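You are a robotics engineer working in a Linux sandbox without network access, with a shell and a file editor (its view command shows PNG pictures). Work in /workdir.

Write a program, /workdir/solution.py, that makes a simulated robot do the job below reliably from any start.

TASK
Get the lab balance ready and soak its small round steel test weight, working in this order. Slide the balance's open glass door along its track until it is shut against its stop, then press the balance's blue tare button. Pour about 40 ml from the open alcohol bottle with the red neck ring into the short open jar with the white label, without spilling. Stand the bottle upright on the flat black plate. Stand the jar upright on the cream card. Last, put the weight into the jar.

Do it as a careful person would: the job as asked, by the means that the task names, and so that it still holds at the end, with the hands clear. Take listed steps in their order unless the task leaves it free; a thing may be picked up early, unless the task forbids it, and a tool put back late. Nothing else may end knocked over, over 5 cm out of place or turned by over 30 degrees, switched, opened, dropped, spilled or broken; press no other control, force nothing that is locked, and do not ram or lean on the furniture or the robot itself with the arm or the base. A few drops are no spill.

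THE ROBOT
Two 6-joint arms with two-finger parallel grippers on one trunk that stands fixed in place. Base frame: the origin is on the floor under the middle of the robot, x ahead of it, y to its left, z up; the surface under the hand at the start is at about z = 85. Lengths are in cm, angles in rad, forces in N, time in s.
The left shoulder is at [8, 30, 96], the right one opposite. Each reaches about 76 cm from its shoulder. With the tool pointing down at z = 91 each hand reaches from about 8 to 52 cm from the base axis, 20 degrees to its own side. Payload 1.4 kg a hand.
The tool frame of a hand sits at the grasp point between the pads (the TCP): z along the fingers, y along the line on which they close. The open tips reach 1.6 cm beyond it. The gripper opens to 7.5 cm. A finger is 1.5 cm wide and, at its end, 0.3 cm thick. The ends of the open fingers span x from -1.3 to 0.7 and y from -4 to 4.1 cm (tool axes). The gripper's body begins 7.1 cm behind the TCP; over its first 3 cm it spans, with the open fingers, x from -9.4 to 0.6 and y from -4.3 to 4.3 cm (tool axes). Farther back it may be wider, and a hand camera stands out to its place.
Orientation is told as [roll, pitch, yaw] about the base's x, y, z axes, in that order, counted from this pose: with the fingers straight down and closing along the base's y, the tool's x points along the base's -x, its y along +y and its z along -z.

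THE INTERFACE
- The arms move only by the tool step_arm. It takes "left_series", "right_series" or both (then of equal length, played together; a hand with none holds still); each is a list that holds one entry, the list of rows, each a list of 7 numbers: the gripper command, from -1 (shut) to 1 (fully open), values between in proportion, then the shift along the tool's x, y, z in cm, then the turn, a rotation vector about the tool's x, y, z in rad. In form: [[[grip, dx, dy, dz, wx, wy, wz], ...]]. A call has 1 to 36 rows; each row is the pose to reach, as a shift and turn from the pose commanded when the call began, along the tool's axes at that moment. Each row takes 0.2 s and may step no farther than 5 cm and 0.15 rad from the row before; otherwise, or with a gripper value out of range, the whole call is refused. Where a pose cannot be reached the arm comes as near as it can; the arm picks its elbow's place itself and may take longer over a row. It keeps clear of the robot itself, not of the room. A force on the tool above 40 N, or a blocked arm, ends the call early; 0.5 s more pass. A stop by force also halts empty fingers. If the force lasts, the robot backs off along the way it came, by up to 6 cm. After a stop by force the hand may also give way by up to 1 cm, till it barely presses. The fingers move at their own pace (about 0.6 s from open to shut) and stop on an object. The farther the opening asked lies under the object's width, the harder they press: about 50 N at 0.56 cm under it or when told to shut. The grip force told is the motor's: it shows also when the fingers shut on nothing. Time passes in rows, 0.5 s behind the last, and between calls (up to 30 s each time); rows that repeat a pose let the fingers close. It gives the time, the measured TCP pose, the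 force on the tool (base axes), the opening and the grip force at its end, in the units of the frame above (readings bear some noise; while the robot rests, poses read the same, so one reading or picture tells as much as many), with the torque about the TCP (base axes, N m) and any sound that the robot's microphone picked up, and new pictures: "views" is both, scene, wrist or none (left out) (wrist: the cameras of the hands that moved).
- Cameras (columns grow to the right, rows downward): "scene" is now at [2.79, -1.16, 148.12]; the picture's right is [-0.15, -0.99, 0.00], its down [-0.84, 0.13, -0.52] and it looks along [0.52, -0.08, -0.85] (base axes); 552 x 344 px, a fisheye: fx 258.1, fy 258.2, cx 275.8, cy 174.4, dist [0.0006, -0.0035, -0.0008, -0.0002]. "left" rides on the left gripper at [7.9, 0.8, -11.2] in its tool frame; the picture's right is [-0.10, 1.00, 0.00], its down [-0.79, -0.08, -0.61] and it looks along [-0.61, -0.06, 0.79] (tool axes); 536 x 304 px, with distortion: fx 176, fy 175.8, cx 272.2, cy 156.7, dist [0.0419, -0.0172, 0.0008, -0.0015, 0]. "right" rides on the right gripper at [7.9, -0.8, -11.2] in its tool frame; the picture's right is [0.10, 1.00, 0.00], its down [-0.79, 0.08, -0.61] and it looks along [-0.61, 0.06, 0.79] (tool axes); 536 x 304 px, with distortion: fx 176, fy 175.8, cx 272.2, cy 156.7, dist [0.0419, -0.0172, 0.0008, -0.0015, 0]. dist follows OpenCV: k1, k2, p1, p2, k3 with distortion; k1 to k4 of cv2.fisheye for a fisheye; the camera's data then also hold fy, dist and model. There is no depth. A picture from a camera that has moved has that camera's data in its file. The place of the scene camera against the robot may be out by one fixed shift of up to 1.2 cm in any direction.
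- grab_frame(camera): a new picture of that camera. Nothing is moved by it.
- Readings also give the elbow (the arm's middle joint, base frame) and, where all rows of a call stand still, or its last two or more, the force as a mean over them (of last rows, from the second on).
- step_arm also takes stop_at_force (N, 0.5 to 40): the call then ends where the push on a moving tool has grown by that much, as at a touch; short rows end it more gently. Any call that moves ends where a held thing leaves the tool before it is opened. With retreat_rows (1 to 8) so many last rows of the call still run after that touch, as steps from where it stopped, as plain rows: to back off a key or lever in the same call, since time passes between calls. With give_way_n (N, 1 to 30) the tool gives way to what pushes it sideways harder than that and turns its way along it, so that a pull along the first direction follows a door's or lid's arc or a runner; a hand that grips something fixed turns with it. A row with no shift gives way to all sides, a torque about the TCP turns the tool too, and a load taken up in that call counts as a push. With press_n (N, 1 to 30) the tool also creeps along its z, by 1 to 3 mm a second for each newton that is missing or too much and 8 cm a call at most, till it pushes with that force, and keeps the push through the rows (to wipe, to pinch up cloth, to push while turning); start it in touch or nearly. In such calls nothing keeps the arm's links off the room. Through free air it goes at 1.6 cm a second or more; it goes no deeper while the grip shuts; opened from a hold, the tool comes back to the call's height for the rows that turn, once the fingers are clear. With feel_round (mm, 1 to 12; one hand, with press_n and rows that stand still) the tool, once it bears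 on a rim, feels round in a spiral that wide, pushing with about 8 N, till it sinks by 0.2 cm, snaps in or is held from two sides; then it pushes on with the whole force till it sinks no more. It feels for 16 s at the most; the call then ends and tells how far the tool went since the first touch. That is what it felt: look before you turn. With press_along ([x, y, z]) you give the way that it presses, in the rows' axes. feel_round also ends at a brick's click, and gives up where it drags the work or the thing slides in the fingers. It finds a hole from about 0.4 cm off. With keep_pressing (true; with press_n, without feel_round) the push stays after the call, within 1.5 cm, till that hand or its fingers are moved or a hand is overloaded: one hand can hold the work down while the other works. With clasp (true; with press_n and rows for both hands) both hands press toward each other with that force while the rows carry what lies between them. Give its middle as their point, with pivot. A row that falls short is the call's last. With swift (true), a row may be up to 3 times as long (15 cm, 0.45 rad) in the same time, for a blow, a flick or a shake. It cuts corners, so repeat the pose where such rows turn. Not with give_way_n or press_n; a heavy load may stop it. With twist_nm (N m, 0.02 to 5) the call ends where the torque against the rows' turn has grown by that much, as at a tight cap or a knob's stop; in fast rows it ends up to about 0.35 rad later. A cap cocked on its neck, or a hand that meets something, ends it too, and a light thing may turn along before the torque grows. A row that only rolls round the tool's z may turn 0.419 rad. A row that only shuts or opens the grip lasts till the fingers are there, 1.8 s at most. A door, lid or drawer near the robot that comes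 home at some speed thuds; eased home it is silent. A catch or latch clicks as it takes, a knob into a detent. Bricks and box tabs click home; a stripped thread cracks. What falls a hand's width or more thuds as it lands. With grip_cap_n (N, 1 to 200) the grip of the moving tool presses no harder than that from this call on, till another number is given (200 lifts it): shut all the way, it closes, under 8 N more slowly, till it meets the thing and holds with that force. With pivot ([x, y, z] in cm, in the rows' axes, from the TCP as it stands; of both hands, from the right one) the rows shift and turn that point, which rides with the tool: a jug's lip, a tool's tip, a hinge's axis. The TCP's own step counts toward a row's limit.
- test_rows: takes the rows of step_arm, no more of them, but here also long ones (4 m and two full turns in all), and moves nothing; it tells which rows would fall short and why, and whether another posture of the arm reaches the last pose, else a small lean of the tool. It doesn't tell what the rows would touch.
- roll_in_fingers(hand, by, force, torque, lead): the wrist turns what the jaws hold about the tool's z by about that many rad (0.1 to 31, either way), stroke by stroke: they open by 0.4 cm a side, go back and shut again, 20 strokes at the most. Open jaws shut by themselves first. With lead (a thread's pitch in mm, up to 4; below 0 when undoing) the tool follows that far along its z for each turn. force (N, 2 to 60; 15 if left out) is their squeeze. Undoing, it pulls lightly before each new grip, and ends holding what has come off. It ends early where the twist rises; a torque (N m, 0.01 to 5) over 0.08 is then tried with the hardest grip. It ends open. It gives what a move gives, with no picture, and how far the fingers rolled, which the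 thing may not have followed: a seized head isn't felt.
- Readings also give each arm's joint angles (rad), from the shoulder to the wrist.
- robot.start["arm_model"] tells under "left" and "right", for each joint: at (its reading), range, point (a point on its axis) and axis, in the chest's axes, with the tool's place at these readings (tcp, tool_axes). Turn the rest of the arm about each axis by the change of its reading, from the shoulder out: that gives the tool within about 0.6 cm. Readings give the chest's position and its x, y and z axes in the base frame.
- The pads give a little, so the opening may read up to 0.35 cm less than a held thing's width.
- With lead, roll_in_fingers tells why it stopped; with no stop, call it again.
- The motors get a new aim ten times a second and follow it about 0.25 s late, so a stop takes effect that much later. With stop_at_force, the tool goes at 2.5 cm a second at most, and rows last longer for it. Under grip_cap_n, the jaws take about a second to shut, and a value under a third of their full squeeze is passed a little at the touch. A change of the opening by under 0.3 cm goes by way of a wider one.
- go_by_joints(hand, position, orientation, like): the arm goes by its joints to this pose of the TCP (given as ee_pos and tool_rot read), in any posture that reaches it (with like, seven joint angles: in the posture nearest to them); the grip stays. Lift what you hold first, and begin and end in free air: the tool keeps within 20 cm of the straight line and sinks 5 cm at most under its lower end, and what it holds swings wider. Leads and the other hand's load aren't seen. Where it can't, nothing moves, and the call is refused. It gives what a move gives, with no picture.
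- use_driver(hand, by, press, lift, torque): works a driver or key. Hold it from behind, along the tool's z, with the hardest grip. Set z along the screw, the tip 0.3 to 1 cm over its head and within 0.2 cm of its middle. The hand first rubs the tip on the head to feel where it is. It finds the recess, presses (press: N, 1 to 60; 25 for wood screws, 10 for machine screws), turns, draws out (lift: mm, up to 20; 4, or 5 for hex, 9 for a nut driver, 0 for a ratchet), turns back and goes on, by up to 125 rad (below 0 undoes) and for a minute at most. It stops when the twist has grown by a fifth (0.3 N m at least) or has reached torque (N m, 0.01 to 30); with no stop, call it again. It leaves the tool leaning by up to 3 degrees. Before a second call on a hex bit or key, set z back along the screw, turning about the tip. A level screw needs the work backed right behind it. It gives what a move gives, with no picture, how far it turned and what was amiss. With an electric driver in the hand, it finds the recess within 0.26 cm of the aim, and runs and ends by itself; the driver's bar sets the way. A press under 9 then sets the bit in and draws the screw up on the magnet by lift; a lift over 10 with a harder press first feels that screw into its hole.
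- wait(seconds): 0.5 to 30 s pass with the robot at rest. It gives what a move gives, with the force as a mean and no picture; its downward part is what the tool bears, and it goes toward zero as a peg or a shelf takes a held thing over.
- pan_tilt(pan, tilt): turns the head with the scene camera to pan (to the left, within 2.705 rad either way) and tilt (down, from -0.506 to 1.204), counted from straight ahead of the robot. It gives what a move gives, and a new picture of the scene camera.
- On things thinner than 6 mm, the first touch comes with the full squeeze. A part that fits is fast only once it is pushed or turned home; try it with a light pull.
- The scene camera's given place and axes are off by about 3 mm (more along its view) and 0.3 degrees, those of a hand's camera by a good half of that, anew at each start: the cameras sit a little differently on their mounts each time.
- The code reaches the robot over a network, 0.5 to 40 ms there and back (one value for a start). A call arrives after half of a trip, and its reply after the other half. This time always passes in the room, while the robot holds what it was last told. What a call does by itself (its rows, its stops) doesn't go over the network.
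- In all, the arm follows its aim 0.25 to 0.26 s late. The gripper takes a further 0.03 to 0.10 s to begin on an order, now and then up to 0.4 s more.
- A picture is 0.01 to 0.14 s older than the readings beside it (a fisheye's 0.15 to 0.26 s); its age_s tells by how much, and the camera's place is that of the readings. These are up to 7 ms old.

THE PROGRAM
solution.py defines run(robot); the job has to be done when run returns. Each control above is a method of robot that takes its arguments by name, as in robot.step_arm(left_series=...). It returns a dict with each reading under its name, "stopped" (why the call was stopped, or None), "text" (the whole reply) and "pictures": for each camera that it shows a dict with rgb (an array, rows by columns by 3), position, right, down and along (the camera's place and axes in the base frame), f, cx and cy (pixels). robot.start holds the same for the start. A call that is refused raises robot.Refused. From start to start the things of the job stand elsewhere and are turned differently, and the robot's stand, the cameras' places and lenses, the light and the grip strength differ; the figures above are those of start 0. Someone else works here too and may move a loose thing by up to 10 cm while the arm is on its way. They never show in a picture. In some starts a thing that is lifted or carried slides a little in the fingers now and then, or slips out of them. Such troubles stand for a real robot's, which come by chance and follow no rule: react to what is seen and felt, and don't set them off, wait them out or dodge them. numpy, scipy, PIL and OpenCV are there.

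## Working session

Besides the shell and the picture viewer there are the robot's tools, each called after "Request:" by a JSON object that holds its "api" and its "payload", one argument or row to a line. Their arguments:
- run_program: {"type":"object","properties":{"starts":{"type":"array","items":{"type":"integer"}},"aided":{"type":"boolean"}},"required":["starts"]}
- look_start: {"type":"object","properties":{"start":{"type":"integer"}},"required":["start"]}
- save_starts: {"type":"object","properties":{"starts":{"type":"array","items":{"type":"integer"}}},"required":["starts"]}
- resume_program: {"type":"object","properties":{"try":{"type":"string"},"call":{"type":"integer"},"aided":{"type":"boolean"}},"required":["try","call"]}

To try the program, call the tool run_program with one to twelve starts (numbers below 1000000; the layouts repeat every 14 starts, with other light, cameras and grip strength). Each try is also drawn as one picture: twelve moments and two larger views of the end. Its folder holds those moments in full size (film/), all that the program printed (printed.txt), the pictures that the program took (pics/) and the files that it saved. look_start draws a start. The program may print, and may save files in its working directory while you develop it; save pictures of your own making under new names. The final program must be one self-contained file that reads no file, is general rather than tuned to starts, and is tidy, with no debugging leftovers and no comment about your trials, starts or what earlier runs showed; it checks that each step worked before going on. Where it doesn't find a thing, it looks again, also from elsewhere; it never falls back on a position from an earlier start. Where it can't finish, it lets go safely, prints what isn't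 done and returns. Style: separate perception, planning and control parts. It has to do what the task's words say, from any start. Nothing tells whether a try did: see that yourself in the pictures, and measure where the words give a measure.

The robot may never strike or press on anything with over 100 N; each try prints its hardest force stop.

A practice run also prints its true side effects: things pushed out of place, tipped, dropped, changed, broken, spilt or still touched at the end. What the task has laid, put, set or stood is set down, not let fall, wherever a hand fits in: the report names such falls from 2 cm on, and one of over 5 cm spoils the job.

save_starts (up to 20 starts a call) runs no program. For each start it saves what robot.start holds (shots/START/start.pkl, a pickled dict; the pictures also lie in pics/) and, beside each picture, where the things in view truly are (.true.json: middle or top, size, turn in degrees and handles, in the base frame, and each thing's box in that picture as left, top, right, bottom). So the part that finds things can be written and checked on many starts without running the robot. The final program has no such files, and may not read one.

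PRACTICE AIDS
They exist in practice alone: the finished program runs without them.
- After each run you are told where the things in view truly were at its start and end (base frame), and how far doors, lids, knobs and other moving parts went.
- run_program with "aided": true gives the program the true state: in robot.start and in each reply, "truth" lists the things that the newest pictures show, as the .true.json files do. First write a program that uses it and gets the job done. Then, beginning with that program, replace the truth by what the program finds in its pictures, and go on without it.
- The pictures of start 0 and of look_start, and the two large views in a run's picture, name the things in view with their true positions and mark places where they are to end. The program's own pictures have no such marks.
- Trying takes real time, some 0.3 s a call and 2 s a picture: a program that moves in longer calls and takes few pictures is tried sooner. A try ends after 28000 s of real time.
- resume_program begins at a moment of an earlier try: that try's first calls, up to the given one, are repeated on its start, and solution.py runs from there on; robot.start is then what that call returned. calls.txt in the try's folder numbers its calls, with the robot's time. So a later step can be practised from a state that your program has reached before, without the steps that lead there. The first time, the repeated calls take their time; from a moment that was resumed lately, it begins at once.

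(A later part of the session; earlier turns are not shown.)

Request:
{"api": "run_program", "payload": {
  "starts": [98,99,100,101,102,103,104,105,106,107,109,111]
}}

```text
start 98: the program ran to its end; ended at 355 s after 191 calls; force stops 0; side effects: none; picture: runs/028_start98/film.png
truly, at the start (base frame, cm): lab balance side door middle [70.1, 0.9, 104.2], slid to 10.8 (shut 0.0, open 10.8); alcohol bottle middle [55.9, -15.9, 91.4], turned 14.0 degrees; nozzle tip jar middle [49.6, 17.3, 89.4], turned -38.0 degrees; black shim plate middle [48.3, -8.5, 85.1], turned -114.0 degrees; lot card middle [45.3, 6.9, 85.0], turned -70.0 degrees; test weight middle [43.1, 34.9, 86.8], turned 108.0 degrees; lab beaker middle [56.0, -25.0, 89.7], turned -90.0 degrees; nozzle tip middle [50.0, -46.0, 86.5], turned -90.0 degrees; sponge middle [61.0, -41.0, 86.6]; curing box cord middle [70.8, 44.4, 85.8]; lid middle [75.0, -25.0, 85.8], turned -90.0 degrees; curing box plug middle [75.8, 40.0, 90.2], turned -90.0 degrees; balance pan middle [73.6, 15.2, 94.3], turned -150.0 degrees; lab balance middle [72.3, 17.5, 100.5], turned -150.0 degrees; degreaser spray bottle middle [77.0, -47.0, 96.2], turned 110.0 degrees; pre-inked stamp middle [50.0, 70.0, 88.7], turned -90.0 degrees
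truly, at the end (base frame, cm): lab balance side door middle [64.7, 10.2, 104.2], slid to 0.0 (shut 0.0, open 10.8); lab balance tare button middle [62.4, 22.6, 91.1], slid to -0.0 (shut 0.0, open 0.2); alcohol bottle middle [48.6, -8.7, 91.7], turned 30.0 degrees; nozzle tip jar middle [45.2, 6.8, 89.4], turned -52.0 degrees; black shim plate middle [48.3, -8.5, 85.1], turned -114.0 degrees; lot card middle [45.3, 6.9, 85.0], turned -70.0 degrees; test weight middle [45.4, 6.3, 87.2], turned 69.0 degrees; nozzle tip middle [50.0, -46.0, 86.5], turned -90.0 degrees; nozzle tip middle [50.0, -43.0, 86.5], turned -90.0 degrees; nozzle tip middle [50.0, -40.0, 86.5], turned -90.0 degrees; nozzle tip middle [50.0, -37.0, 86.5], turned -90.0 degrees; pre-inked stamp middle [50.0, 70.0, 88.7], turned -90.0 degrees
truly, parts that move: lab balance side door slides from 0 (shut) to 108 (open) mm: 108 at the start, -0 to 108 on the way, 0 at the end; white print button slides from 0 (shut) to 4 (open) mm: -0 at the start, -0 to -0 on the way, -0 at the end; printer power switch turns from 0 (shut) to 90 (open) degrees: 90 at the start, 90 to 90 on the way, 90 at the end; lab balance tare button slides from 0 (shut) to 2 (open) mm: -0 at the start, -0 to 2 on the way, -0 at the end; purple start button slides from 0 (shut) to 4 (open) mm: -0 at the start, -0 to -0 on the way, -0 at the end; curing box drawer slides from 0 (shut) to 160 (open) mm: 0 at the start, 0 to 0 on the way, 0 at the end
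100   POUR (True, array([49.95, 17.42, 85.  ])) 2.25 -15.84 -60.84 2.3 tilt 81.7
calls 191 pics 74 cpu 93

start 99: the program ran to its end; ended at 378 s after 208 calls; force stops 0; side effects: none; picture: runs/028_start99/film.png
truly, at the start (base frame, cm): lab balance side door middle [75.1, -4.1, 104.2], slid to 10.8 (shut 0.0, open 10.8); alcohol bottle middle [66.4, -15.8, 91.4], turned 99.0 degrees; nozzle tip jar middle [58.0, 14.0, 89.4], turned -90.0 degrees; black shim plate middle [51.9, -16.8, 85.1], turned -112.0 degrees; lot card middle [48.7, 9.3, 85.0], turned -80.0 degrees; test weight middle [50.7, 29.8, 86.8], turned -45.0 degrees; lab beaker middle [61.0, -30.0, 89.7], turned -90.0 degrees; nozzle tip middle [55.0, -51.0, 86.5], turned -90.0 degrees; sponge middle [66.0, -46.0, 86.6]; curing box cord middle [75.8, 39.4, 85.8]; pre-inked stamp middle [55.0, 65.0, 88.7], turned -90.0 degrees; lid middle [80.0, -30.0, 85.8], turned -90.0 degrees; curing box plug middle [80.8, 35.0, 90.2], turned -90.0 degrees; balance pan middle [78.6, 10.2, 94.3], turned -150.0 degrees
truly, at the end (base frame, cm): lab balance side door middle [69.7, 5.2, 104.2], slid to 0.0 (shut 0.0, open 10.8); lab balance tare button middle [67.4, 17.6, 91.1], slid to -0.0 (shut 0.0, open 0.2); alcohol bottle middle [52.3, -16.8, 91.7], turned 101.0 degrees; nozzle tip jar middle [48.6, 9.3, 89.4], turned -88.0 degrees; black shim plate middle [51.9, -16.8, 85.1], turned -112.0 degrees; lot card middle [48.7, 9.3, 85.0], turned -80.0 degrees; test weight middle [48.6, 9.3, 87.2], turned -71.0 degrees; nozzle tip middle [55.0, -51.0, 86.5], turned -90.0 degrees; nozzle tip middle [55.0, -48.0, 86.5], turned -90.0 degrees; nozzle tip middle [55.0, -45.0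, 86.5], turned -90.0 degrees; nozzle tip middle [55.0, -42.0, 86.5], turned -90.0 degrees; pre-inked stamp middle [55.0, 65.0, 88.7], turned -90.0 degrees
truly, parts that move: lab balance side door slides from 0 (shut) to 108 (open) mm: 108 at the start, -0 to 108 on the way, 0 at the end; white print button slides from 0 (shut) to 4 (open) mm: -0 at the start, -0 to -0 on the way, -0 at the end; printer power switch turns from 0 (shut) to 90 (open) degrees: 90 at the start, 90 to 90 on the way, 90 at the end; lab balance tare button slides from 0 (shut) to 2 (open) mm: -0 at the start, -0 to 2 on the way, -0 at the end; purple start button slides from 0 (shut) to 4 (open) mm: -0 at the start, -0 to -0 on the way, -0 at the end; curing box drawer slides from 0 (shut) to 160 (open) mm: 0 at the start, 0 to 0 on the way, 0 at the end
119   POUR (True, array([57.98, 13.93, 85.  ])) 1.0 25.25 -39.75 3.3 tilt 81.55
calls 208 pics 77 cpu 95

start 100: the program ran to its end; ended at 403 s after 217 calls; force stops 0; side effects: none; picture: runs/028_start100/film.png
truly, at the start (base frame, cm): lab balance side door middle [75.1, -9.1, 104.2], slid to 10.8 (shut 0.0, open 10.8); lab balance tare button middle [67.4, 12.6, 91.1], slid to -0.0 (shut 0.0, open 0.2); alcohol bottle middle [66.1, -24.0, 91.4], turned -95.0 degrees; nozzle tip jar middle [51.5, 14.0, 89.4], turned -101.0 degrees; black shim plate middle [56.1, -25.7, 85.1], turned -171.0 degrees; lot card middle [50.4, -4.1, 85.0], turned 5.0 degrees; test weight middle [53.5, 26.1, 86.8], turned -176.0 degrees; lab beaker middle [61.0, -35.0, 89.7], turned -90.0 degrees; nozzle tip middle [55.0, -47.0, 86.5], turned -90.0 degrees; nozzle tip middle [55.0, -50.0, 86.5], turned -90.0 degrees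; nozzle tip middle [55.0, -53.0, 86.5], turned -90.0 degrees; nozzle tip middle [55.0, -56.0, 86.5], turned -90.0 degrees; pre-inked stamp middle [55.0, 60.0, 88.7], turned -90.0 degrees; sponge middle [66.0, -51.0, 86.6]; curing box cord middle [75.8, 34.4, 85.8]; curing box plug middle [80.8, 30.0, 90.2], turned -90.0 degrees
truly, at the end (base frame, cm): lab balance side door middle [69.7, 0.2, 104.2], slid to 0.0 (shut 0.0, open 10.8); lab balance tare button middle [67.4, 12.6, 91.1], slid to -0.0 (shut 0.0, open 0.2); alcohol bottle middle [56.6, -25.7, 91.7], turned -72.0 degrees; nozzle tip jar middle [50.5, -4.1, 89.4], turned -117.0 degrees; black shim plate middle [56.1, -25.7, 85.1], turned -171.0 degrees; lot card middle [50.4, -4.1, 85.0], turned 5.0 degrees; test weight middle [50.5, -4.6, 87.2], turned 156.0 degrees; pre-inked stamp middle [55.0, 60.0, 88.7], turned -90.0 degrees; nozzle tip middle [55.0, -50.0, 86.5], turned -90.0 degrees; nozzle tip middle [55.0, -53.0, 86.5], turned -90.0 degrees; nozzle tip middle [55.0, -47.0, 86.5], turned -90.0 degrees
truly, parts that move: lab balance side door slides from 0 (shut) to 108 (open) mm: 108 at the start, -0 to 108 on the way, 0 at the end; lab balance tare button slides from 0 (shut) to 2 (open) mm: -0 at the start, -0 to 2 on the way, -0 at the end; white print button slides from 0 (shut) to 4 (open) mm: -0 at the start, -0 to -0 on the way, -0 at the end; printer power switch turns from 0 (shut) to 90 (open) degrees: 90 at the start, 90 to 90 on the way, 90 at the end; purple start button slides from 0 (shut) to 4 (open) mm: -0 at the start, -0 to -0 on the way, -0 at the end; curing box drawer slides from 0 (shut) to 160 (open) mm: 0 at the start, 0 to 0 on the way, 0 at the end; curing time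 dial turns from 0 (shut) to 180 (open) degrees: 0 at the start, 0 to 0 on the way, 0 at the end
110   POUR (True, array([51.97, 13.96, 85.  ])) 1.6 13.66 -41.34 2.8 tilt 81.62
calls 217 pics 77 cpu 95

start 101: the program ran to its end; ended at 421 s after 228 calls; force stops 0; side effects: none; picture: runs/028_start101/film.png
truly, at the start (base frame, cm): lab balance side door middle [70.1, 0.9, 104.2], slid to 10.8 (shut 0.0, open 10.8); alcohol bottle middle [48.9, -6.6, 91.4], turned 63.0 degrees; nozzle tip jar middle [45.5, 17.4, 89.4], turned -99.0 degrees; black shim plate middle [45.4, -20.8, 85.1], turned -138.0 degrees; lot card middle [45.1, 5.7, 85.0], turned 50.0 degrees; test weight middle [43.7, 37.2, 86.8], turned -104.0 degrees; lab beaker middle [56.0, -25.0, 89.7], turned -90.0 degrees; nozzle tip middle [50.0, -46.0, 86.5], turned -90.0 degrees; sponge middle [61.0, -41.0, 86.6]; curing box cord middle [70.8, 44.4, 85.8]; lid middle [75.0, -25.0, 85.8], turned -90.0 degrees; curing box plug middle [75.8, 40.0, 90.2], turned -90.0 degrees; balance pan middle [73.6, 15.2, 94.3], turned -150.0 degrees; lab balance middle [72.3, 17.5, 100.5], turned -150.0 degrees; degreaser spray bottle middle [77.0, -47.0, 96.2], turned 110.0 degrees; pre-inked stamp middle [50.0, 70.0, 88.7], turned -90.0 degrees
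truly, at the end (base frame, cm): lab balance side door middle [64.7, 10.2, 104.2], slid to 0.0 (shut 0.0, open 10.8); lab balance tare button middle [62.4, 22.6, 91.1], slid to -0.0 (shut 0.0, open 0.2); alcohol bottle middle [45.3, -21.8, 91.7], turned 47.0 degrees; nozzle tip jar middle [45.1, 6.0, 89.4], turned -109.0 degrees; black shim plate middle [45.4, -20.8, 85.1], turned -138.0 degrees; lot card middle [45.0, 5.8, 85.0], turned 49.0 degrees; test weight middle [45.2, 5.9, 87.2], turned -146.0 degrees; nozzle tip middle [50.0, -46.0, 86.5], turned -90.0 degrees; nozzle tip middle [50.0, -43.0, 86.5], turned -90.0 degrees; nozzle tip middle [50.0, -40.0, 86.5], turned -90.0 degrees; nozzle tip middle [50.0, -37.0, 86.5], turned -90.0 degrees; pre-inked stamp middle [50.0, 70.0, 88.7], turned -90.0 degrees
truly, parts that move: lab balance side door slides from 0 (shut) to 108 (open) mm: 108 at the start, -0 to 108 on the way, 0 at the end; white print button slides from 0 (shut) to 4 (open) mm: -0 at the start, -0 to -0 on the way, -0 at the end; printer power switch turns from 0 (shut) to 90 (open) degrees: 90 at the start, 90 to 90 on the way, 90 at the end; lab balance tare button slides from 0 (shut) to 2 (open) mm: -0 at the start, -0 to 2 on the way, -0 at the end; purple start button slides from 0 (shut) to 4 (open) mm: -0 at the start, -0 to -0 on the way, -0 at the end; curing box drawer slides from 0 (shut) to 160 (open) mm: 0 at the start, 0 to 0 on the way, 0 at the end; degreaser spray bottle trigger turns from 0 (shut) to 20 (open) degrees: -0 at the start, -0 to -0 on the way, -0 at the end
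 28 !! shut_door/_push_door:2136 None ['heard: thud']
 79 !! pour/travel stopped in row 11 (left hand): the held thing left the tool; the commanded pose is now the measured one ['stopped in row 11 (left hand): the held thing left the tool; the commanded 
 83   find bottle scene True [40.07  0.73 85.  ] [44.66 -3.17 85.  ] 0.0 [0.57 1.  ]
recovered
132   POUR (True, array([45.46, 17.39, 85.  ])) 2.25 -17.72 -62.72 2.3 tilt 81.69
calls 228 pics 85 cpu 112

start 102: the program ran to its end; ended at 340 s after 187 calls; force stops 0; side effects: none; picture: runs/028_start102/film.png
truly, at the start (base frame, cm): lab balance side door middle [75.1, 5.9, 104.2], slid to 10.8 (shut 0.0, open 10.8); alcohol bottle middle [63.8, -10.8, 91.4], turned -30.0 degrees; nozzle tip jar middle [50.5, 32.3, 89.4], turned -52.0 degrees; black shim plate middle [56.5, -4.2, 85.1], turned -155.0 degrees; lot card middle [50.4, 7.2, 85.0], turned 175.0 degrees; nozzle tip middle [55.0, -32.0, 86.5], turned -90.0 degrees; nozzle tip middle [55.0, -35.0, 86.5], turned -90.0 degrees; lab beaker middle [61.0, -20.0, 89.7], turned -90.0 degrees; sponge middle [66.0, -36.0, 86.6]; lid middle [80.0, -20.0, 85.8], turned -90.0 degrees; degreaser spray bottle middle [82.0, -42.0, 96.2], turned 110.0 degrees
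truly, at the end (base frame, cm): lab balance side door middle [69.7, 15.2, 104.2], slid to 0.0 (shut 0.0, open 10.8); lab balance tare button middle [67.4, 27.6, 91.1], slid to -0.0 (shut 0.0, open 0.2); alcohol bottle middle [56.8, -4.5, 91.7], turned -29.0 degrees; nozzle tip jar middle [50.0, 7.5, 89.4], turned -80.0 degrees; black shim plate middle [56.5, -4.2, 85.1], turned -155.0 degrees; lot card middle [50.3, 7.4, 85.0], turned 176.0 degrees; test weight middle [50.5, 7.2, 87.2], turned -115.0 degrees; nozzle tip middle [55.0, -41.0, 86.5], turned -90.0 degrees; nozzle tip middle [55.0, -38.0, 86.5], turned -90.0 degrees; nozzle tip middle [55.0, -35.0, 86.5], turned -90.0 degrees
truly, parts that move: lab balance side door slides from 0 (shut) to 108 (open) mm: 108 at the start, -0 to 108 on the way, 0 at the end; lab balance tare button slides from 0 (shut) to 2 (open) mm: -0 at the start, -0 to 2 on the way, -0 at the end; white print button slides from 0 (shut) to 4 (open) mm: -0 at the start, -0 to -0 on the way, -0 at the end; printer power switch turns from 0 (shut) to 90 (open) degrees: 90 at the start, 90 to 90 on the way, 90 at the end; curing box drawer slides from 0 (shut) to 160 (open) mm: 0 at the start, 0 to 0 on the way, 0 at the end
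 80   POUR (True, array([50.88, 32.51, 85.  ])) 2.25 3.18 48.18 2.3 tilt 81.44
calls 187 pics 73 cpu 87

start 103: the program ran to its end; ended at 486 s after 268 calls; force stops 0; side effects: none; picture: runs/028_start103/film.png
truly, at the start (base frame, cm): lab balance side door middle [75.1, -4.1, 104.2], slid to 10.8 (shut 0.0, open 10.8); lab balance tare button middle [67.4, 17.6, 91.1], slid to -0.0 (shut 0.0, open 0.2); alcohol bottle middle [66.3, -16.6, 91.4], turned 157.0 degrees; nozzle tip jar middle [53.7, 11.8, 89.4], turned 158.0 degrees; black shim plate middle [56.2, -20.2, 85.1], turned 154.0 degrees; lot card middle [55.0, 2.0, 85.0], turned -90.0 degrees; test weight middle [49.4, 26.0, 86.8], turned 64.0 degrees; lab beaker middle [61.0, -30.0, 89.7], turned -90.0 degrees; nozzle tip middle [55.0, -48.0, 86.5], turned -90.0 degrees; nozzle tip middle [55.0, -51.0, 86.5], turned -90.0 degrees; sponge middle [66.0, -46.0, 86.6]; curing box cord middle [75.8, 39.4, 85.8]; pre-inked stamp middle [55.0, 65.0, 88.7], turned -90.0 degrees; lid middle [80.0, -30.0, 85.8], turned -90.0 degrees; curing box plug middle [80.8, 35.0, 90.2], turned -90.0 degrees; balance pan middle [78.6, 10.2, 94.3], turned -150.0 degrees
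truly, at the end (base frame, cm): lab balance side door middle [69.7, 5.2, 104.2], slid to 0.0 (shut 0.0, open 10.8); lab balance tare button middle [67.4, 17.6, 91.1], slid to -0.0 (shut 0.0, open 0.2); alcohol bottle middle [56.6, -20.2, 91.7], turned 172.0 degrees; nozzle tip jar middle [54.9, 2.0, 89.4], turned 150.0 degrees; black shim plate middle [56.2, -20.2, 85.1], turned 154.0 degrees; lot card middle [55.0, 2.1, 85.0], turned -90.0 degrees; test weight middle [55.1, 1.9, 87.2], turned 39.0 degrees; nozzle tip middle [55.0, -51.0, 86.5], turned -90.0 degrees; nozzle tip middle [55.0, -48.0, 86.5], turned -90.0 degrees; nozzle tip middle [55.0, -45.0, 86.5], turned -90.0 degrees; nozzle tip middle [55.0, -42.0, 86.5], turned -90.0 degrees; pre-inked stamp middle [55.0, 65.0, 88.7], turned -90.0 degrees
truly, parts that move: lab balance side door slides from 0 (shut) to 108 (open) mm: 108 at the start, -0 to 108 on the way, 0 at the end; lab balance tare button slides from 0 (shut) to 2 (open) mm: -0 at the start, -0 to 2 on the way, -0 at the end; printer power switch turns from 0 (shut) to 90 (open) degrees: 90 at the start, 90 to 90 on the way, 90 at the end; white print button slides from 0 (shut) to 4 (open) mm: -0 at the start, -0 to -0 on the way, -0 at the end; purple start button slides from 0 (shut) to 4 (open) mm: -0 at the start, -0 to -0 on the way, -0 at the end; curing box drawer slides from 0 (shut) to 160 (open) mm: 0 at the start, 0 to 0 on the way, 0 at the end
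 31 !! shut_door/_push_door:2136 None ['heard: thud']
 99   POUR (False, array([53.67, 11.98, 85.  ])) 1.67 56.35 111.35 2.8 tilt 3.42
126   find bottle right True [ 68.61 -16.    85.  ] [ 67.15 -17.63  85.  ] 0.0 [0.74 0.95]
159   POUR (True, array([53.64, 11.93, 85.  ])) 1.68 56.37 111.37 2.8 tilt 81.71
calls 268 pics 100 cpu 124

start 104: the program ran to its end; ended at 363 s after 201 calls; force stops 0; side effects: none; picture: runs/028_start104/film.png
truly, at the start (base frame, cm): lab balance side door middle [75.1, -4.1, 104.2], slid to 10.8 (shut 0.0, open 10.8); lab balance tare button middle [67.4, 17.6, 91.1], slid to -0.0 (shut 0.0, open 0.2); alcohol bottle middle [60.1, -12.3, 91.4], turned -18.0 degrees; nozzle tip jar middle [53.1, 12.0, 89.4], turned 67.0 degrees; black shim plate middle [56.8, -17.3, 85.1], turned 157.0 degrees; lot card middle [49.4, 1.6, 85.0], turned 78.0 degrees; test weight middle [55.4, 29.5, 86.8], turned -42.0 degrees; lab beaker middle [61.0, -30.0, 89.7], turned -90.0 degrees; nozzle tip middle [55.0, -48.0, 86.5], turned -90.0 degrees; nozzle tip middle [55.0, -51.0, 86.5], turned -90.0 degrees; sponge middle [66.0, -46.0, 86.6]; curing box cord middle [75.8, 39.4, 85.8]; pre-inked stamp middle [55.0, 65.0, 88.7], turned -90.0 degrees; lid middle [80.0, -30.0, 85.8], turned -90.0 degrees; curing box plug middle [80.8, 35.0, 90.2], turned -90.0 degrees; balance pan middle [78.6, 10.2, 94.3], turned -150.0 degrees
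truly, at the end (base frame, cm): lab balance side door middle [69.7, 5.2, 104.2], slid to 0.0 (shut 0.0, open 10.8); lab balance tare button middle [67.4, 17.6, 91.1], slid to -0.0 (shut 0.0, open 0.2); alcohol bottle middle [57.0, -17.6, 91.7], turned -24.0 degrees; nozzle tip jar middle [49.2, 1.7, 89.4], turned 50.0 degrees; black shim plate middle [56.7, -17.5, 85.1], turned 156.0 degrees; lot card middle [49.4, 1.6, 85.0], turned 78.0 degrees; test weight middle [48.6, 2.2, 87.2], turned -74.0 degrees; nozzle tip middle [55.0, -51.0, 86.5], turned -90.0 degrees; nozzle tip middle [55.0, -48.0, 86.5], turned -90.0 degrees; nozzle tip middle [55.0, -45.0, 86.5], turned -90.0 degrees; nozzle tip middle [55.0, -42.0, 86.5], turned -90.0 degrees; pre-inked stamp middle [55.0, 65.0, 88.7], turned -90.0 degrees
truly, parts that move: lab balance side door slides from 0 (shut) to 108 (open) mm: 108 at the start, -0 to 108 on the way, 0 at the end; lab balance tare button slides from 0 (shut) to 2 (open) mm: -0 at the start, -0 to 2 on the way, -0 at the end; printer power switch turns from 0 (shut) to 90 (open) degrees: 90 at the start, 90 to 90 on the way, 90 at the end; white print button slides from 0 (shut) to 4 (open) mm: -0 at the start, -0 to -0 on the way, -0 at the end; purple start button slides from 0 (shut) to 4 (open) mm: -0 at the start, -0 to -0 on the way, -0 at the end; curing box drawer slides from 0 (shut) to 160 (open) mm: 0 at the start, 0 to 0 on the way, 0 at the end; curing time dial turns from 0 (shut) to 180 (open) degrees: 0 at the start, 0 to 0 on the way, 0 at the end
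 27 !! shut_door/_push_door:2136 None ['heard: thud']
105   POUR (True, array([53.43, 12.31, 85.  ])) 2.25 -20.41 -65.41 2.3 tilt 81.77
calls 201 pics 79 cpu 97

start 105: the program ran to its end; ended at 370 s after 191 calls; force stops 0; side effects: none; picture: runs/028_start105/film.png
truly, at the start (base frame, cm): lab balance side door middle [75.1, -14.1, 104.2], slid to 10.8 (shut 0.0, open 10.8); lab balance tare button middle [67.4, 7.6, 91.1], slid to -0.0 (shut 0.0, open 0.2); alcohol bottle middle [59.5, -27.9, 91.4], turned 87.0 degrees; nozzle tip jar middle [48.1, 3.0, 89.4], turned -170.0 degrees; black shim plate middle [50.1, -29.6, 85.1], turned 47.0 degrees; lot card middle [51.3, -14.5, 85.0], turned -106.0 degrees; test weight middle [51.2, 16.9, 86.8], turned 105.0 degrees; lab beaker middle [61.0, -40.0, 89.7], turned -90.0 degrees; nozzle tip middle [55.0, -52.0, 86.5], turned -90.0 degrees; nozzle tip middle [55.0, -55.0, 86.5], turned -90.0 degrees; pre-inked stamp middle [55.0, 55.0, 88.7], turned -90.0 degrees; nozzle tip middle [55.0, -58.0, 86.5], turned -90.0 degrees; nozzle tip middle [55.0, -61.0, 86.5], turned -90.0 degrees; curing box cord middle [75.8, 29.4, 85.8]; sponge middle [66.0, -56.0, 86.6]; curing box plug middle [80.8, 25.0, 90.2], turned -90.0 degrees
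truly, at the end (base frame, cm): lab balance side door middle [69.7, -4.8, 104.2], slid to 0.0 (shut 0.0, open 10.8); lab balance tare button middle [67.4, 7.6, 91.1], slid to -0.0 (shut 0.0, open 0.2); alcohol bottle middle [50.5, -29.5, 91.7], turned 79.0 degrees; nozzle tip jar middle [51.6, -14.8, 89.4], turned -180.0 degrees; black shim plate middle [50.1, -29.6, 85.1], turned 47.0 degrees; lot card middle [51.3, -14.5, 85.0], turned -106.0 degrees; pre-inked stamp middle [55.0, 55.0, 88.7], turned -90.0 degrees; nozzle tip middle [55.0, -52.0, 86.5], turned -90.0 degrees
truly, parts that move: lab balance side door slides from 0 (shut) to 108 (open) mm: 108 at the start, -0 to 108 on the way, 0 at the end; lab balance tare button slides from 0 (shut) to 2 (open) mm: -0 at the start, -0 to 2 on the way, -0 at the end; white print button slides from 0 (shut) to 4 (open) mm: -0 at the start, -0 to -0 on the way, -0 at the end; printer power switch turns from 0 (shut) to 90 (open) degrees: 90 at the start, 90 to 90 on the way, 90 at the end; purple start button slides from 0 (shut) to 4 (open) mm: -0 at the start, -0 to -0 on the way, -0 at the end; curing box drawer slides from 0 (shut) to 160 (open) mm: 0 at the start, 0 to 0 on the way, 0 at the end
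 23 !! shut_door/_push_door:2136 None ['heard: thud']
 98   POUR (True, array([47.83,  2.8 , 85.  ])) 2.15 23.16 -21.84 2.3 tilt 82.1
calls 191 pics 76 cpu 95

start 106: the program ran to its end; ended at 381 s after 204 calls; force stops 0; side effects: none; picture: runs/028_start106/film.png
truly, at the start (base frame, cm): lab balance side door middle [75.1, 0.9, 104.2], slid to 10.8 (shut 0.0, open 10.8); alcohol bottle middle [65.8, -11.1, 91.4], turned -122.0 degrees; nozzle tip jar middle [53.9, 18.6, 89.4], turned -47.0 degrees; black shim plate middle [50.7, -13.8, 85.1], turned -32.0 degrees; lot card middle [50.1, 7.3, 85.0], turned -157.0 degrees; lab beaker middle [61.0, -25.0, 89.7], turned -90.0 degrees; nozzle tip middle [55.0, -46.0, 86.5], turned -90.0 degrees; sponge middle [66.0, -41.0, 86.6]; curing box cord middle [75.8, 44.4, 85.8]; lid middle [80.0, -25.0, 85.8], turned -90.0 degrees; curing box plug middle [80.8, 40.0, 90.2], turned -90.0 degrees; balance pan middle [78.6, 15.2, 94.3], turned -150.0 degrees; pre-inked stamp middle [55.0, 70.0, 88.7], turned -90.0 degrees; lab balance middle [77.3, 17.5, 100.5], turned -150.0 degrees
truly, at the end (base frame, cm): lab balance side door middle [69.7, 10.2, 104.2], slid to 0.0 (shut 0.0, open 10.8); lab balance tare button middle [67.4, 22.6, 91.1], slid to -0.0 (shut 0.0, open 0.2); alcohol bottle middle [51.1, -13.9, 91.7], turned -120.0 degrees; nozzle tip jar middle [50.0, 7.5, 89.4], turned -61.0 degrees; black shim plate middle [50.7, -13.8, 85.1], turned -32.0 degrees; lot card middle [50.1, 7.3, 85.0], turned -157.0 degrees; test weight middle [50.0, 7.5, 87.2], turned -111.0 degrees; nozzle tip middle [55.0, -46.0, 86.5], turned -90.0 degrees; nozzle tip middle [55.0, -43.0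, 86.5], turned -90.0 degrees; nozzle tip middle [55.0, -40.0, 86.5], turned -90.0 degrees; nozzle tip middle [55.0, -37.0, 86.5], turned -90.0 degrees; pre-inked stamp middle [55.0, 70.0, 88.7], turned -90.0 degrees
truly, parts that move: lab balance side door slides from 0 (shut) to 108 (open) mm: 108 at the start, -0 to 108 on the way, 0 at the end; white print button slides from 0 (shut) to 4 (open) mm: -0 at the start, -0 to -0 on the way, -0 at the end; printer power switch turns from 0 (shut) to 90 (open) degrees: 90 at the start, 90 to 90 on the way, 90 at the end; lab balance tare button slides from 0 (shut) to 2 (open) mm: -0 at the start, -0 to 2 on the way, -0 at the end; purple start button slides from 0 (shut) to 4 (open) mm: -0 at the start, -0 to -0 on the way, -0 at the end; curing box drawer slides from 0 (shut) to 160 (open) mm: 0 at the start, 0 to 0 on the way, 0 at the end; degreaser spray bottle trigger turns from 0 (shut) to 20 (open) degrees: -0 at the start, -0 to -0 on the way, -0 at the end
 74   find bottle right True [ 67.71 -11.15  85.  ] [ 65.47 -11.3   85.  ] 0.0 [0.77 0.93]
115   POUR (True, array([53.93, 18.76, 85.  ])) 0.68 30.5 -34.5 3.3 tilt 81.76
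calls 204 pics 81 cpu 101

start 107: the program ran to its end; ended at 396 s after 224 calls; force stops 0; side effects: none; picture: runs/028_start107/film.png
truly, at the start (base frame, cm): lab balance side door middle [70.1, 0.9, 104.2], slid to 10.8 (shut 0.0, open 10.8); alcohol bottle middle [60.2, -9.1, 91.4], turned -13.0 degrees; nozzle tip jar middle [50.3, 20.7, 89.4], turned 7.0 degrees; black shim plate middle [58.7, -3.0, 85.1], turned -155.0 degrees; lot card middle [45.7, 9.3, 85.0], turned -4.0 degrees; test weight middle [50.8, 32.0, 86.8], turned -88.0 degrees; nozzle tip middle [50.0, -43.0, 86.5], turned -90.0 degrees; lab beaker middle [56.0, -25.0, 89.7], turned -90.0 degrees; nozzle tip middle [50.0, -46.0, 86.5], turned -90.0 degrees; sponge middle [61.0, -41.0, 86.6]; curing box cord middle [70.8, 44.4, 85.8]; lid middle [75.0, -25.0, 85.8], turned -90.0 degrees; curing box plug middle [75.8, 40.0, 90.2], turned -90.0 degrees; balance pan middle [73.6, 15.2, 94.3], turned -150.0 degrees; lab balance middle [72.3, 17.5, 100.5], turned -150.0 degrees; degreaser spray bottle middle [77.0, -47.0, 96.2], turned 110.0 degrees
truly, at the end (base frame, cm): lab balance side door middle [64.7, 10.2, 104.2], slid to 0.0 (shut 0.0, open 10.8); lab balance tare button middle [62.4, 22.6, 91.1], slid to -0.0 (shut 0.0, open 0.2); alcohol bottle middle [59.1, -3.2, 91.7], turned -16.0 degrees; nozzle tip jar middle [45.8, 9.5, 89.4], turned -9.0 degrees; black shim plate middle [58.7, -3.0, 85.1], turned -155.0 degrees; lot card middle [45.6, 9.3, 85.0], turned -4.0 degrees; test weight middle [45.5, 9.7, 87.2], turned -104.0 degrees; nozzle tip middle [50.0, -46.0, 86.5], turned -90.0 degrees; nozzle tip middle [50.0, -43.0, 86.5], turned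 -90.0 degrees; nozzle tip middle [50.0, -40.0, 86.5], turned -90.0 degrees; nozzle tip middle [50.0, -37.0, 86.5], turned -90.0 degrees; pre-inked stamp middle [50.0, 70.0, 88.7], turned -90.0 degrees
truly, parts that move: lab balance side door slides from 0 (shut) to 108 (open) mm: 108 at the start, -0 to 108 on the way, 0 at the end; white print button slides from 0 (shut) to 4 (open) mm: -0 at the start, -0 to -0 on the way, -0 at the end; printer power switch turns from 0 (shut) to 90 (open) degrees: 90 at the start, 90 to 90 on the way, 90 at the end; lab balance tare button slides from 0 (shut) to 2 (open) mm: -0 at the start, -0 to 2 on the way, -0 at the end; purple start button slides from 0 (shut) to 4 (open) mm: -0 at the start, -0 to -0 on the way, -0 at the end; curing box drawer slides from 0 (shut) to 160 (open) mm: 0 at the start, 0 to 0 on the way, 0 at the end
 25 !! shut_door/_push_door:2136 None ['heard: thud']
113   POUR (True, array([50.26, 20.79, 85.  ])) 2.25 -11.79 -56.79 2.3 tilt 81.54
calls 224 pics 81 cpu 103

start 109: the program ran to its end; ended at 371 s after 199 calls; force stops 0; side effects: none; picture: runs/028_start109/film.png
truly, at the start (base frame, cm): lab balance side door middle [75.1, 5.9, 104.2], slid to 10.8 (shut 0.0, open 10.8); alcohol bottle middle [66.1, -10.3, 91.4], turned 131.0 degrees; nozzle tip jar middle [51.0, 25.3, 89.4], turned 151.0 degrees; black shim plate middle [49.0, -12.5, 85.1], turned -36.0 degrees; lot card middle [52.2, 9.5, 85.0], turned 175.0 degrees; test weight middle [50.8, 46.0, 86.8], turned 51.0 degrees; nozzle tip middle [55.0, -32.0, 86.5], turned -90.0 degrees; nozzle tip middle [55.0, -35.0, 86.5], turned -90.0 degrees; nozzle tip middle [55.0, -38.0, 86.5], turned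 -90.0 degrees; nozzle tip middle [55.0, -41.0, 86.5], turned -90.0 degrees; lab beaker middle [61.0, -20.0, 89.7], turned -90.0 degrees; sponge middle [66.0, -36.0, 86.6]; lid middle [80.0, -20.0, 85.8], turned -90.0 degrees; degreaser spray bottle middle [82.0, -42.0, 96.2], turned 110.0 degrees
truly, at the end (base frame, cm): lab balance side door middle [69.7, 15.2, 104.2], slid to 0.0 (shut 0.0, open 10.8); lab balance tare button middle [67.4, 27.6, 91.1], slid to -0.0 (shut 0.0, open 0.2); alcohol bottle middle [49.2, -12.7, 91.7], turned 120.0 degrees; nozzle tip jar middle [51.9, 9.5, 89.4], turned 133.0 degrees; black shim plate middle [49.0, -12.5, 85.1], turned -36.0 degrees; lot card middle [52.1, 9.5, 85.0], turned 175.0 degrees; test weight middle [52.1, 10.1, 87.2], turned 10.0 degrees; nozzle tip middle [55.0, -41.0, 86.5], turned -90.0 degrees; nozzle tip middle [55.0, -38.0, 86.5], turned -90.0 degrees; nozzle tip middle [55.0, -35.0, 86.5], turned -90.0 degrees; nozzle tip middle [55.0, -32.0, 86.5], turned -90.0 degrees
truly, parts that move: lab balance side door slides from 0 (shut) to 108 (open) mm: 108 at the start, -0 to 108 on the way, 0 at the end; lab balance tare button slides from 0 (shut) to 2 (open) mm: -0 at the start, -0 to 2 on the way, -0 at the end; printer power switch turns from 0 (shut) to 90 (open) degrees: 90 at the start, 90 to 90 on the way, 90 at the end; white print button slides from 0 (shut) to 4 (open) mm: -0 at the start, -0 to -0 on the way, -0 at the end; curing box drawer slides from 0 (shut) to 160 (open) mm: 0 at the start, 0 to 0 on the way, 0 at the end; curing time dial turns from 0 (shut) to 180 (open) degrees: 0 at the start, 0 to 0 on the way, 0 at the end
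100   POUR (True, array([51.08, 25.22, 85.  ])) 2.0 -6.25 -51.25 2.8 tilt 81.86
calls 199 pics 79 cpu 96

start 111: the program ran to its end; ended at 318 s after 177 calls; force stops 0; side effects: none; picture: runs/028_start111/film.png
truly, at the start (base frame, cm): lab balance side door middle [57.3, -56.0, 104.2], slid to 10.8 (shut 0.0, open 10.8); alcohol bottle middle [43.6, -53.7, 91.4], turned -134.0 degrees; nozzle tip jar middle [53.8, -30.8, 89.4], turned 108.0 degrees; black shim plate middle [32.3, -49.3, 85.1], turned 0.0 degrees; lot card middle [40.2, -39.8, 85.0], turned 173.0 degrees; test weight middle [63.4, -10.3, 86.8], turned -179.0 degrees; balance pan middle [69.8, -48.3, 94.3], turned 165.0 degrees; lab beaker middle [29.0, -64.3, 89.7], turned -135.0 degrees; lab balance middle [70.5, -45.8, 100.5], turned 165.0 degrees
truly, at the end (base frame, cm): lab balance side door middle [60.1, -45.6, 104.2], slid to 0.0 (shut 0.0, open 10.8); lab balance tare button middle [67.2, -35.2, 91.1], slid to -0.0 (shut 0.0, open 0.2); alcohol bottle middle [32.8, -49.7, 91.7], turned -155.0 degrees; nozzle tip jar middle [40.2, -39.8, 89.4], turned 85.0 degrees; black shim plate middle [32.3, -49.3, 85.1], turned 0.0 degrees; lot card middle [40.2, -39.8, 85.0], turned 173.0 degrees; test weight middle [40.0, -41.0, 87.2], turned 140.0 degrees; lab beaker middle [29.0, -64.3, 89.7], turned -135.0 degrees; nozzle tip middle [16.3, -68.6, 86.5], turned -135.0 degrees; nozzle tip middle [14.1, -70.7, 86.5], turned -135.0 degrees; nozzle tip middle [12.0, -72.8, 86.5], turned -135.0 degrees; nozzle tip middle [9.9, -75.0, 86.5], turned -135.0 degrees; sponge middle [21.2, -79.2, 86.6]; lid middle [42.4, -77.8, 85.8], turned -135.0 degrees;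 white print button middle [54.8, -71.1, 96.6], slid to -0.0 (shut 0.0, open 0.4)
truly, parts that move: lab balance side door slides from 0 (shut) to 108 (open) mm: 108 at the start, -0 to 108 on the way, 0 at the end; white print button slides from 0 (shut) to 4 (open) mm: -0 at the start, -0 to -0 on the way, -0 at the end; printer power switch turns from 0 (shut) to 90 (open) degrees: 90 at the start, 90 to 90 on the way, 90 at the end; lab balance tare button slides from 0 (shut) to 2 (open) mm: -0 at the start, -0 to 2 on the way, -0 at the end; curing box drawer slides from 0 (shut) to 160 (open) mm: 0 at the start, 0 to 0 on the way, 0 at the end; purple start button slides from 0 (shut) to 4 (open) mm: -0 at the start, -0 to -0 on the way, -0 at the end
 79   POUR (True, array([ 53.58, -30.76,  85.  ])) 2.25 -0.93 44.07 2.3 tilt 81.87
calls 177 pics 69 cpu 83
```

View /workdir/runs/028_start105/film.png

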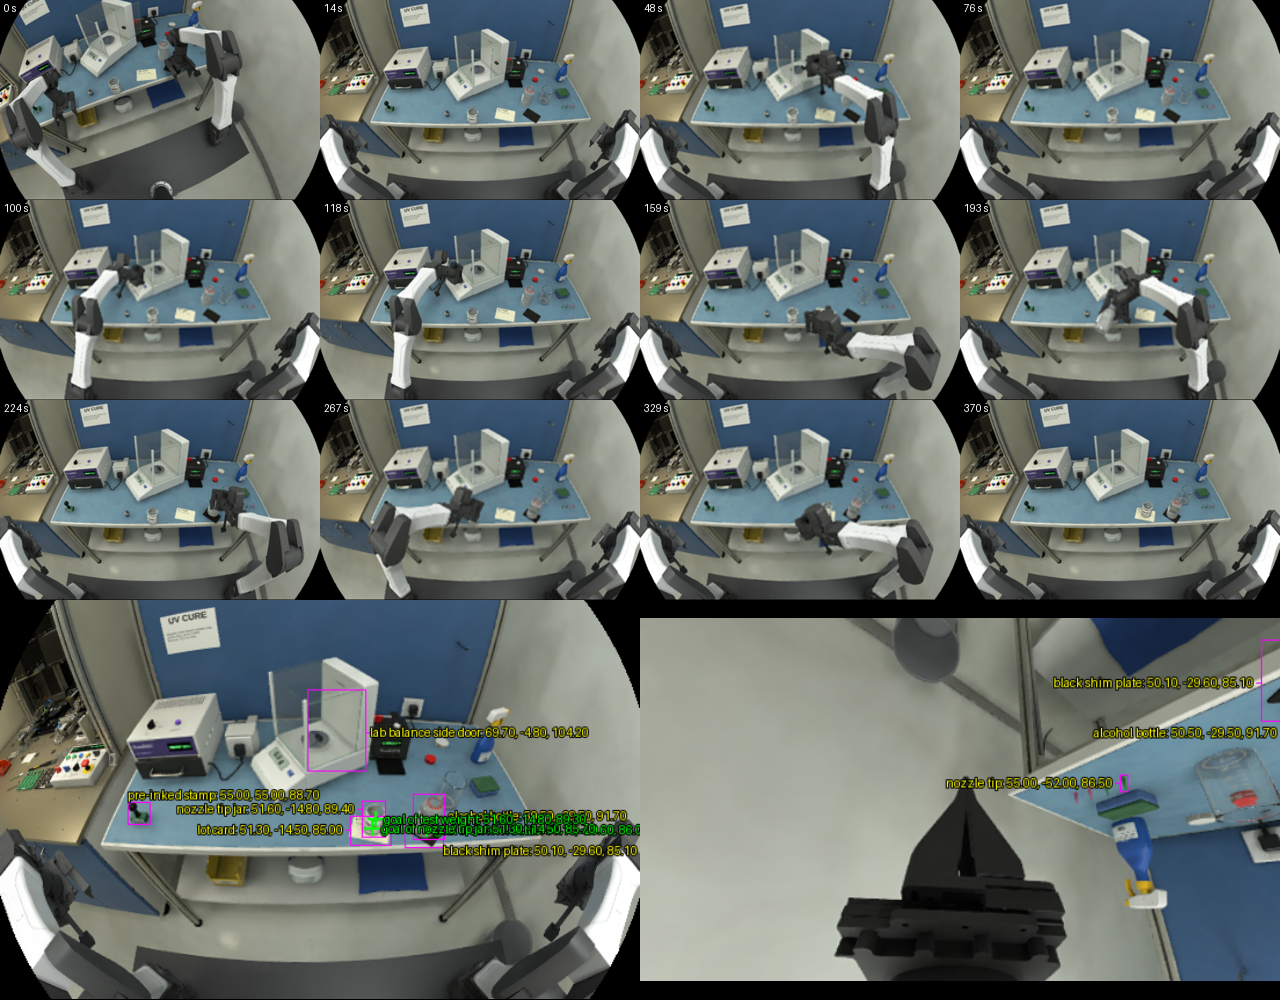

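```bash
cd /workdir; tail -32 runs/028_start105/log.txt | cut -c1-170; ls runs/028_start105/film; echo; sed -n '/^ 7[0-9]/,/^ 9[0-5]/p' runs/028_start101/log.txt | cut -c1-170 | head -30
```

```text
138 stand:2246/travel/confirm L jar+53 car+99 bot+75 pla+86 bal+75 bea?72 kno+67 | d 0.18 0.1 | tilt 0.8 z 2.52
140 stand:2246/align/confirm L jar+57 car+99 bot+85 pla+85 bal+83 | d 0.14 0.1 | tilt 0.3 z 2.46
140   align True [0.06 0.04 0.23] [-0.24 -0.13  0.01]
142 stand:2247/set_down:2058/align L jar+51 car+99 bot+80 pla+89 bal?89 | d 0.02 0.0 | tilt 0.3 z 0.81
142   align True [ 0.01 -0.03  0.09] [-0.2  -0.15 -0.03]
144 stand:2247/set_down:2061 L jar+50 car+98 bot+75 pla+89 bal?91 | d 0.07 0.0 | tilt 1.0 z 0.08
148 stand:2248/confirm L fin+79 car+97 jar+67 bot?68 pla+88 bal+78 bea+54 kno+67 | d 0.07 0.1
149 soak/holding/confirm S car+80 bot+70 pla+89 bal+92 bea+53 but+94 kno+90
149   find weight scene False [51.08 16.61 85.  ]   [0. 0.]
149   TAKE weight right 3.8 head 45.96 lean 50.0
153 soak/holding/travel/confirm R fin+89 car+82 jar+66 wei+74 bal+70 kno+97 | d 0.18 0.1
155 soak/holding/travel/confirm R fin+86 wei+81 bal+81 kno+74 | d 0.12 0.0
157 soak/holding/_grip:2029/align/confirm R fin+86 wei+89 bal+82 | d 0.07 0.1
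157   align True [ 0.08 -0.13  0.01] [0.06 0.02 0.04]
159 soak/holding/_grip:2032/align/confirm R fin+88 wei+89 bal+85 | d 0.10 0.0
159   align True [ 0.02  0.01 -0.04] [-0.04  0.05  0.17]
161 soak/holding/_grip:2032/align/confirm R fin+81 wei+83 bal+91 | d 0.07 0.0
161   align True [ 0.01  0.01 -0.1 ] [ 0.05  0.05 -0.14]
164 soak/holding/_grip:2036 R wei+80 bal+90 | d 0.03 0.0 | tilt 0.6 z 2.06
166 soak/_dip:2276/travel/confirm R wei+77 car+98 jar+69 bal+82 | d 0.12 0.1 | tilt 0.4 z 2.06
168 soak/_dip:2276/travel/confirm R wei+81 car+98 jar+71 pla+96 bot?80 bal+76 | d 0.10 0.1 | tilt 0.2 z 2.13
170 soak/_dip:2276/confirm R wei+79 pla+87 bot+72 car+96 jar+68 bal+79 bea?72 | d 0.10 0.0 | tilt 0.4 z 2.26
173 soak/_dip:2281/align/confirm R wei+82 jar+45 bot+68 bal+87 | d 0.07 0.1 | tilt 0.2 z 10.33
173   align True [ 0.08 -0.11 -0.01] [ 0.05 -0.2  -0.24]
177 soak/_dip:2281/align/confirm R wei+77 jar+48 bot+62 bal+90 | d 0.02 0.0 | tilt 0.3 z 8.89
177   align True [-0.07  0.07 -0.13] [-0.23  0.21  0.05]
179 soak/_dip:2281/align/confirm R wei+73 car+99 jar+42 bot+69 bal+86 | d 0.10 0.0 | tilt 0.5 z 6.99
179   align True [0.03 0.11 0.07] [ 0.34 -0.27 -0.02]
183 soak/_dip:2281/align/confirm R wei!33 car+98 jar+50 bot+68 bal+81 | d 0.10 0.1 | tilt 0.4 z 4.90
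185 soak/_dip:2281/align/confirm R wei+52 car+99 jar+49 bot+66 bal+79 | d 0.02 0.0 | tilt 0.2 z 4.99
185   align True [ 0.02 -0.06 -0.09] [-0.16  0.09 -0.03]
191 review/confirm S car+95 jar+64 bot+71 pla+87 bal+93 bea+54 but+94 kno+90
00_0s.png
01_14s.png
02_48s.png
03_76s.png
04_100s.png
05_118s.png
06_159s.png
07_193s.png
08_224s.png
09_267s.png
10_329s.png
11_370s.png

 71 pour/holding/_grip:2032/align/confirm L fin+95 bot+79 pla+90 bal+90 bea+61 | d 0.11 0.1
 71   align True [ 0.12 -0.09 -0.04] [ 0.14 -0.02 -0.16]
 75 pour/holding/_grip:2032/align/confirm L fin+82 bot+77 pla+93 bal+89 bea+72 | d 0.13 0.1
 75   align True [-0.02 -0.07 -0.04] [-0.07 -0.02 -0.06]
 78 pour/holding/_grip:2036 L bot+78 pla+92 bal+92 bea+73 | d 0.15 0.1 | tilt 1.0 z 1.53
 79 !! pour/travel stopped in row 11 (left hand): the held thing left the tool; the commanded pose is now the measured one ['stopped in row 11 (left hand): the held thing
 83   find bottle scene True [40.07  0.73 85.  ] [44.66 -3.17 85.  ] 0.0 [0.57 1.  ]
 84 pour/confirm S bot+58 car+90 jar+61 pla+80 wei+83 bal+90 bea+66 but+92 kno+66
 84   TAKE bottle left 4.67 head -40.65 lean 68.0
 87 pour/holding/travel/confirm L fin+97 jar+61 car+92 bot+64 pla+90 bal+80 bea+72 | d 0.09 0.1
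 89 pour/holding/travel/confirm L fin+96 jar+58 car+95 bot+60 pla+88 bal+88 bea+48 kno+77 | d 0.04 0.1
 92 pour/holding/_grip:2029/align/confirm L fin+95 car+97 bot+71 pla+90 bal+89 bea+55 kno+79 | d 0.06 0.1
```

```bash
cd /workdir; ls runs/028_start105/pics | tail -6; python3 - <<'E'
import cv2,numpy as np,glob
fs=sorted(glob.glob('runs/028_start105/pics/*.png'))
w=[f for f in fs if 'right' in f][-1]; s=[f for f in fs if 'scene' in f][-1]
a=cv2.imread(w); b=cv2.imread(s); f=cv2.imread('runs/028_start105/film/11_370s.png'); print(w,s,f.shape)
A=cv2.resize(a[20:260,150:400],None,fx=2.5,fy=2.5,interpolation=cv2.INTER_CUBIC)
B=cv2.resize(b[160:220,290:350],(600,600),interpolation=cv2.INTER_CUBIC)
cv2.imwrite('/tmp/v.png',np.hstack([A,B]))
E
```

```text
214_right.json
214_right.png
216_right.json
216_right.png
223_scene.json
223_scene.png
runs/028_start105/pics/216_right.png runs/028_start105/pics/223_scene.png (400, 640, 3)
```

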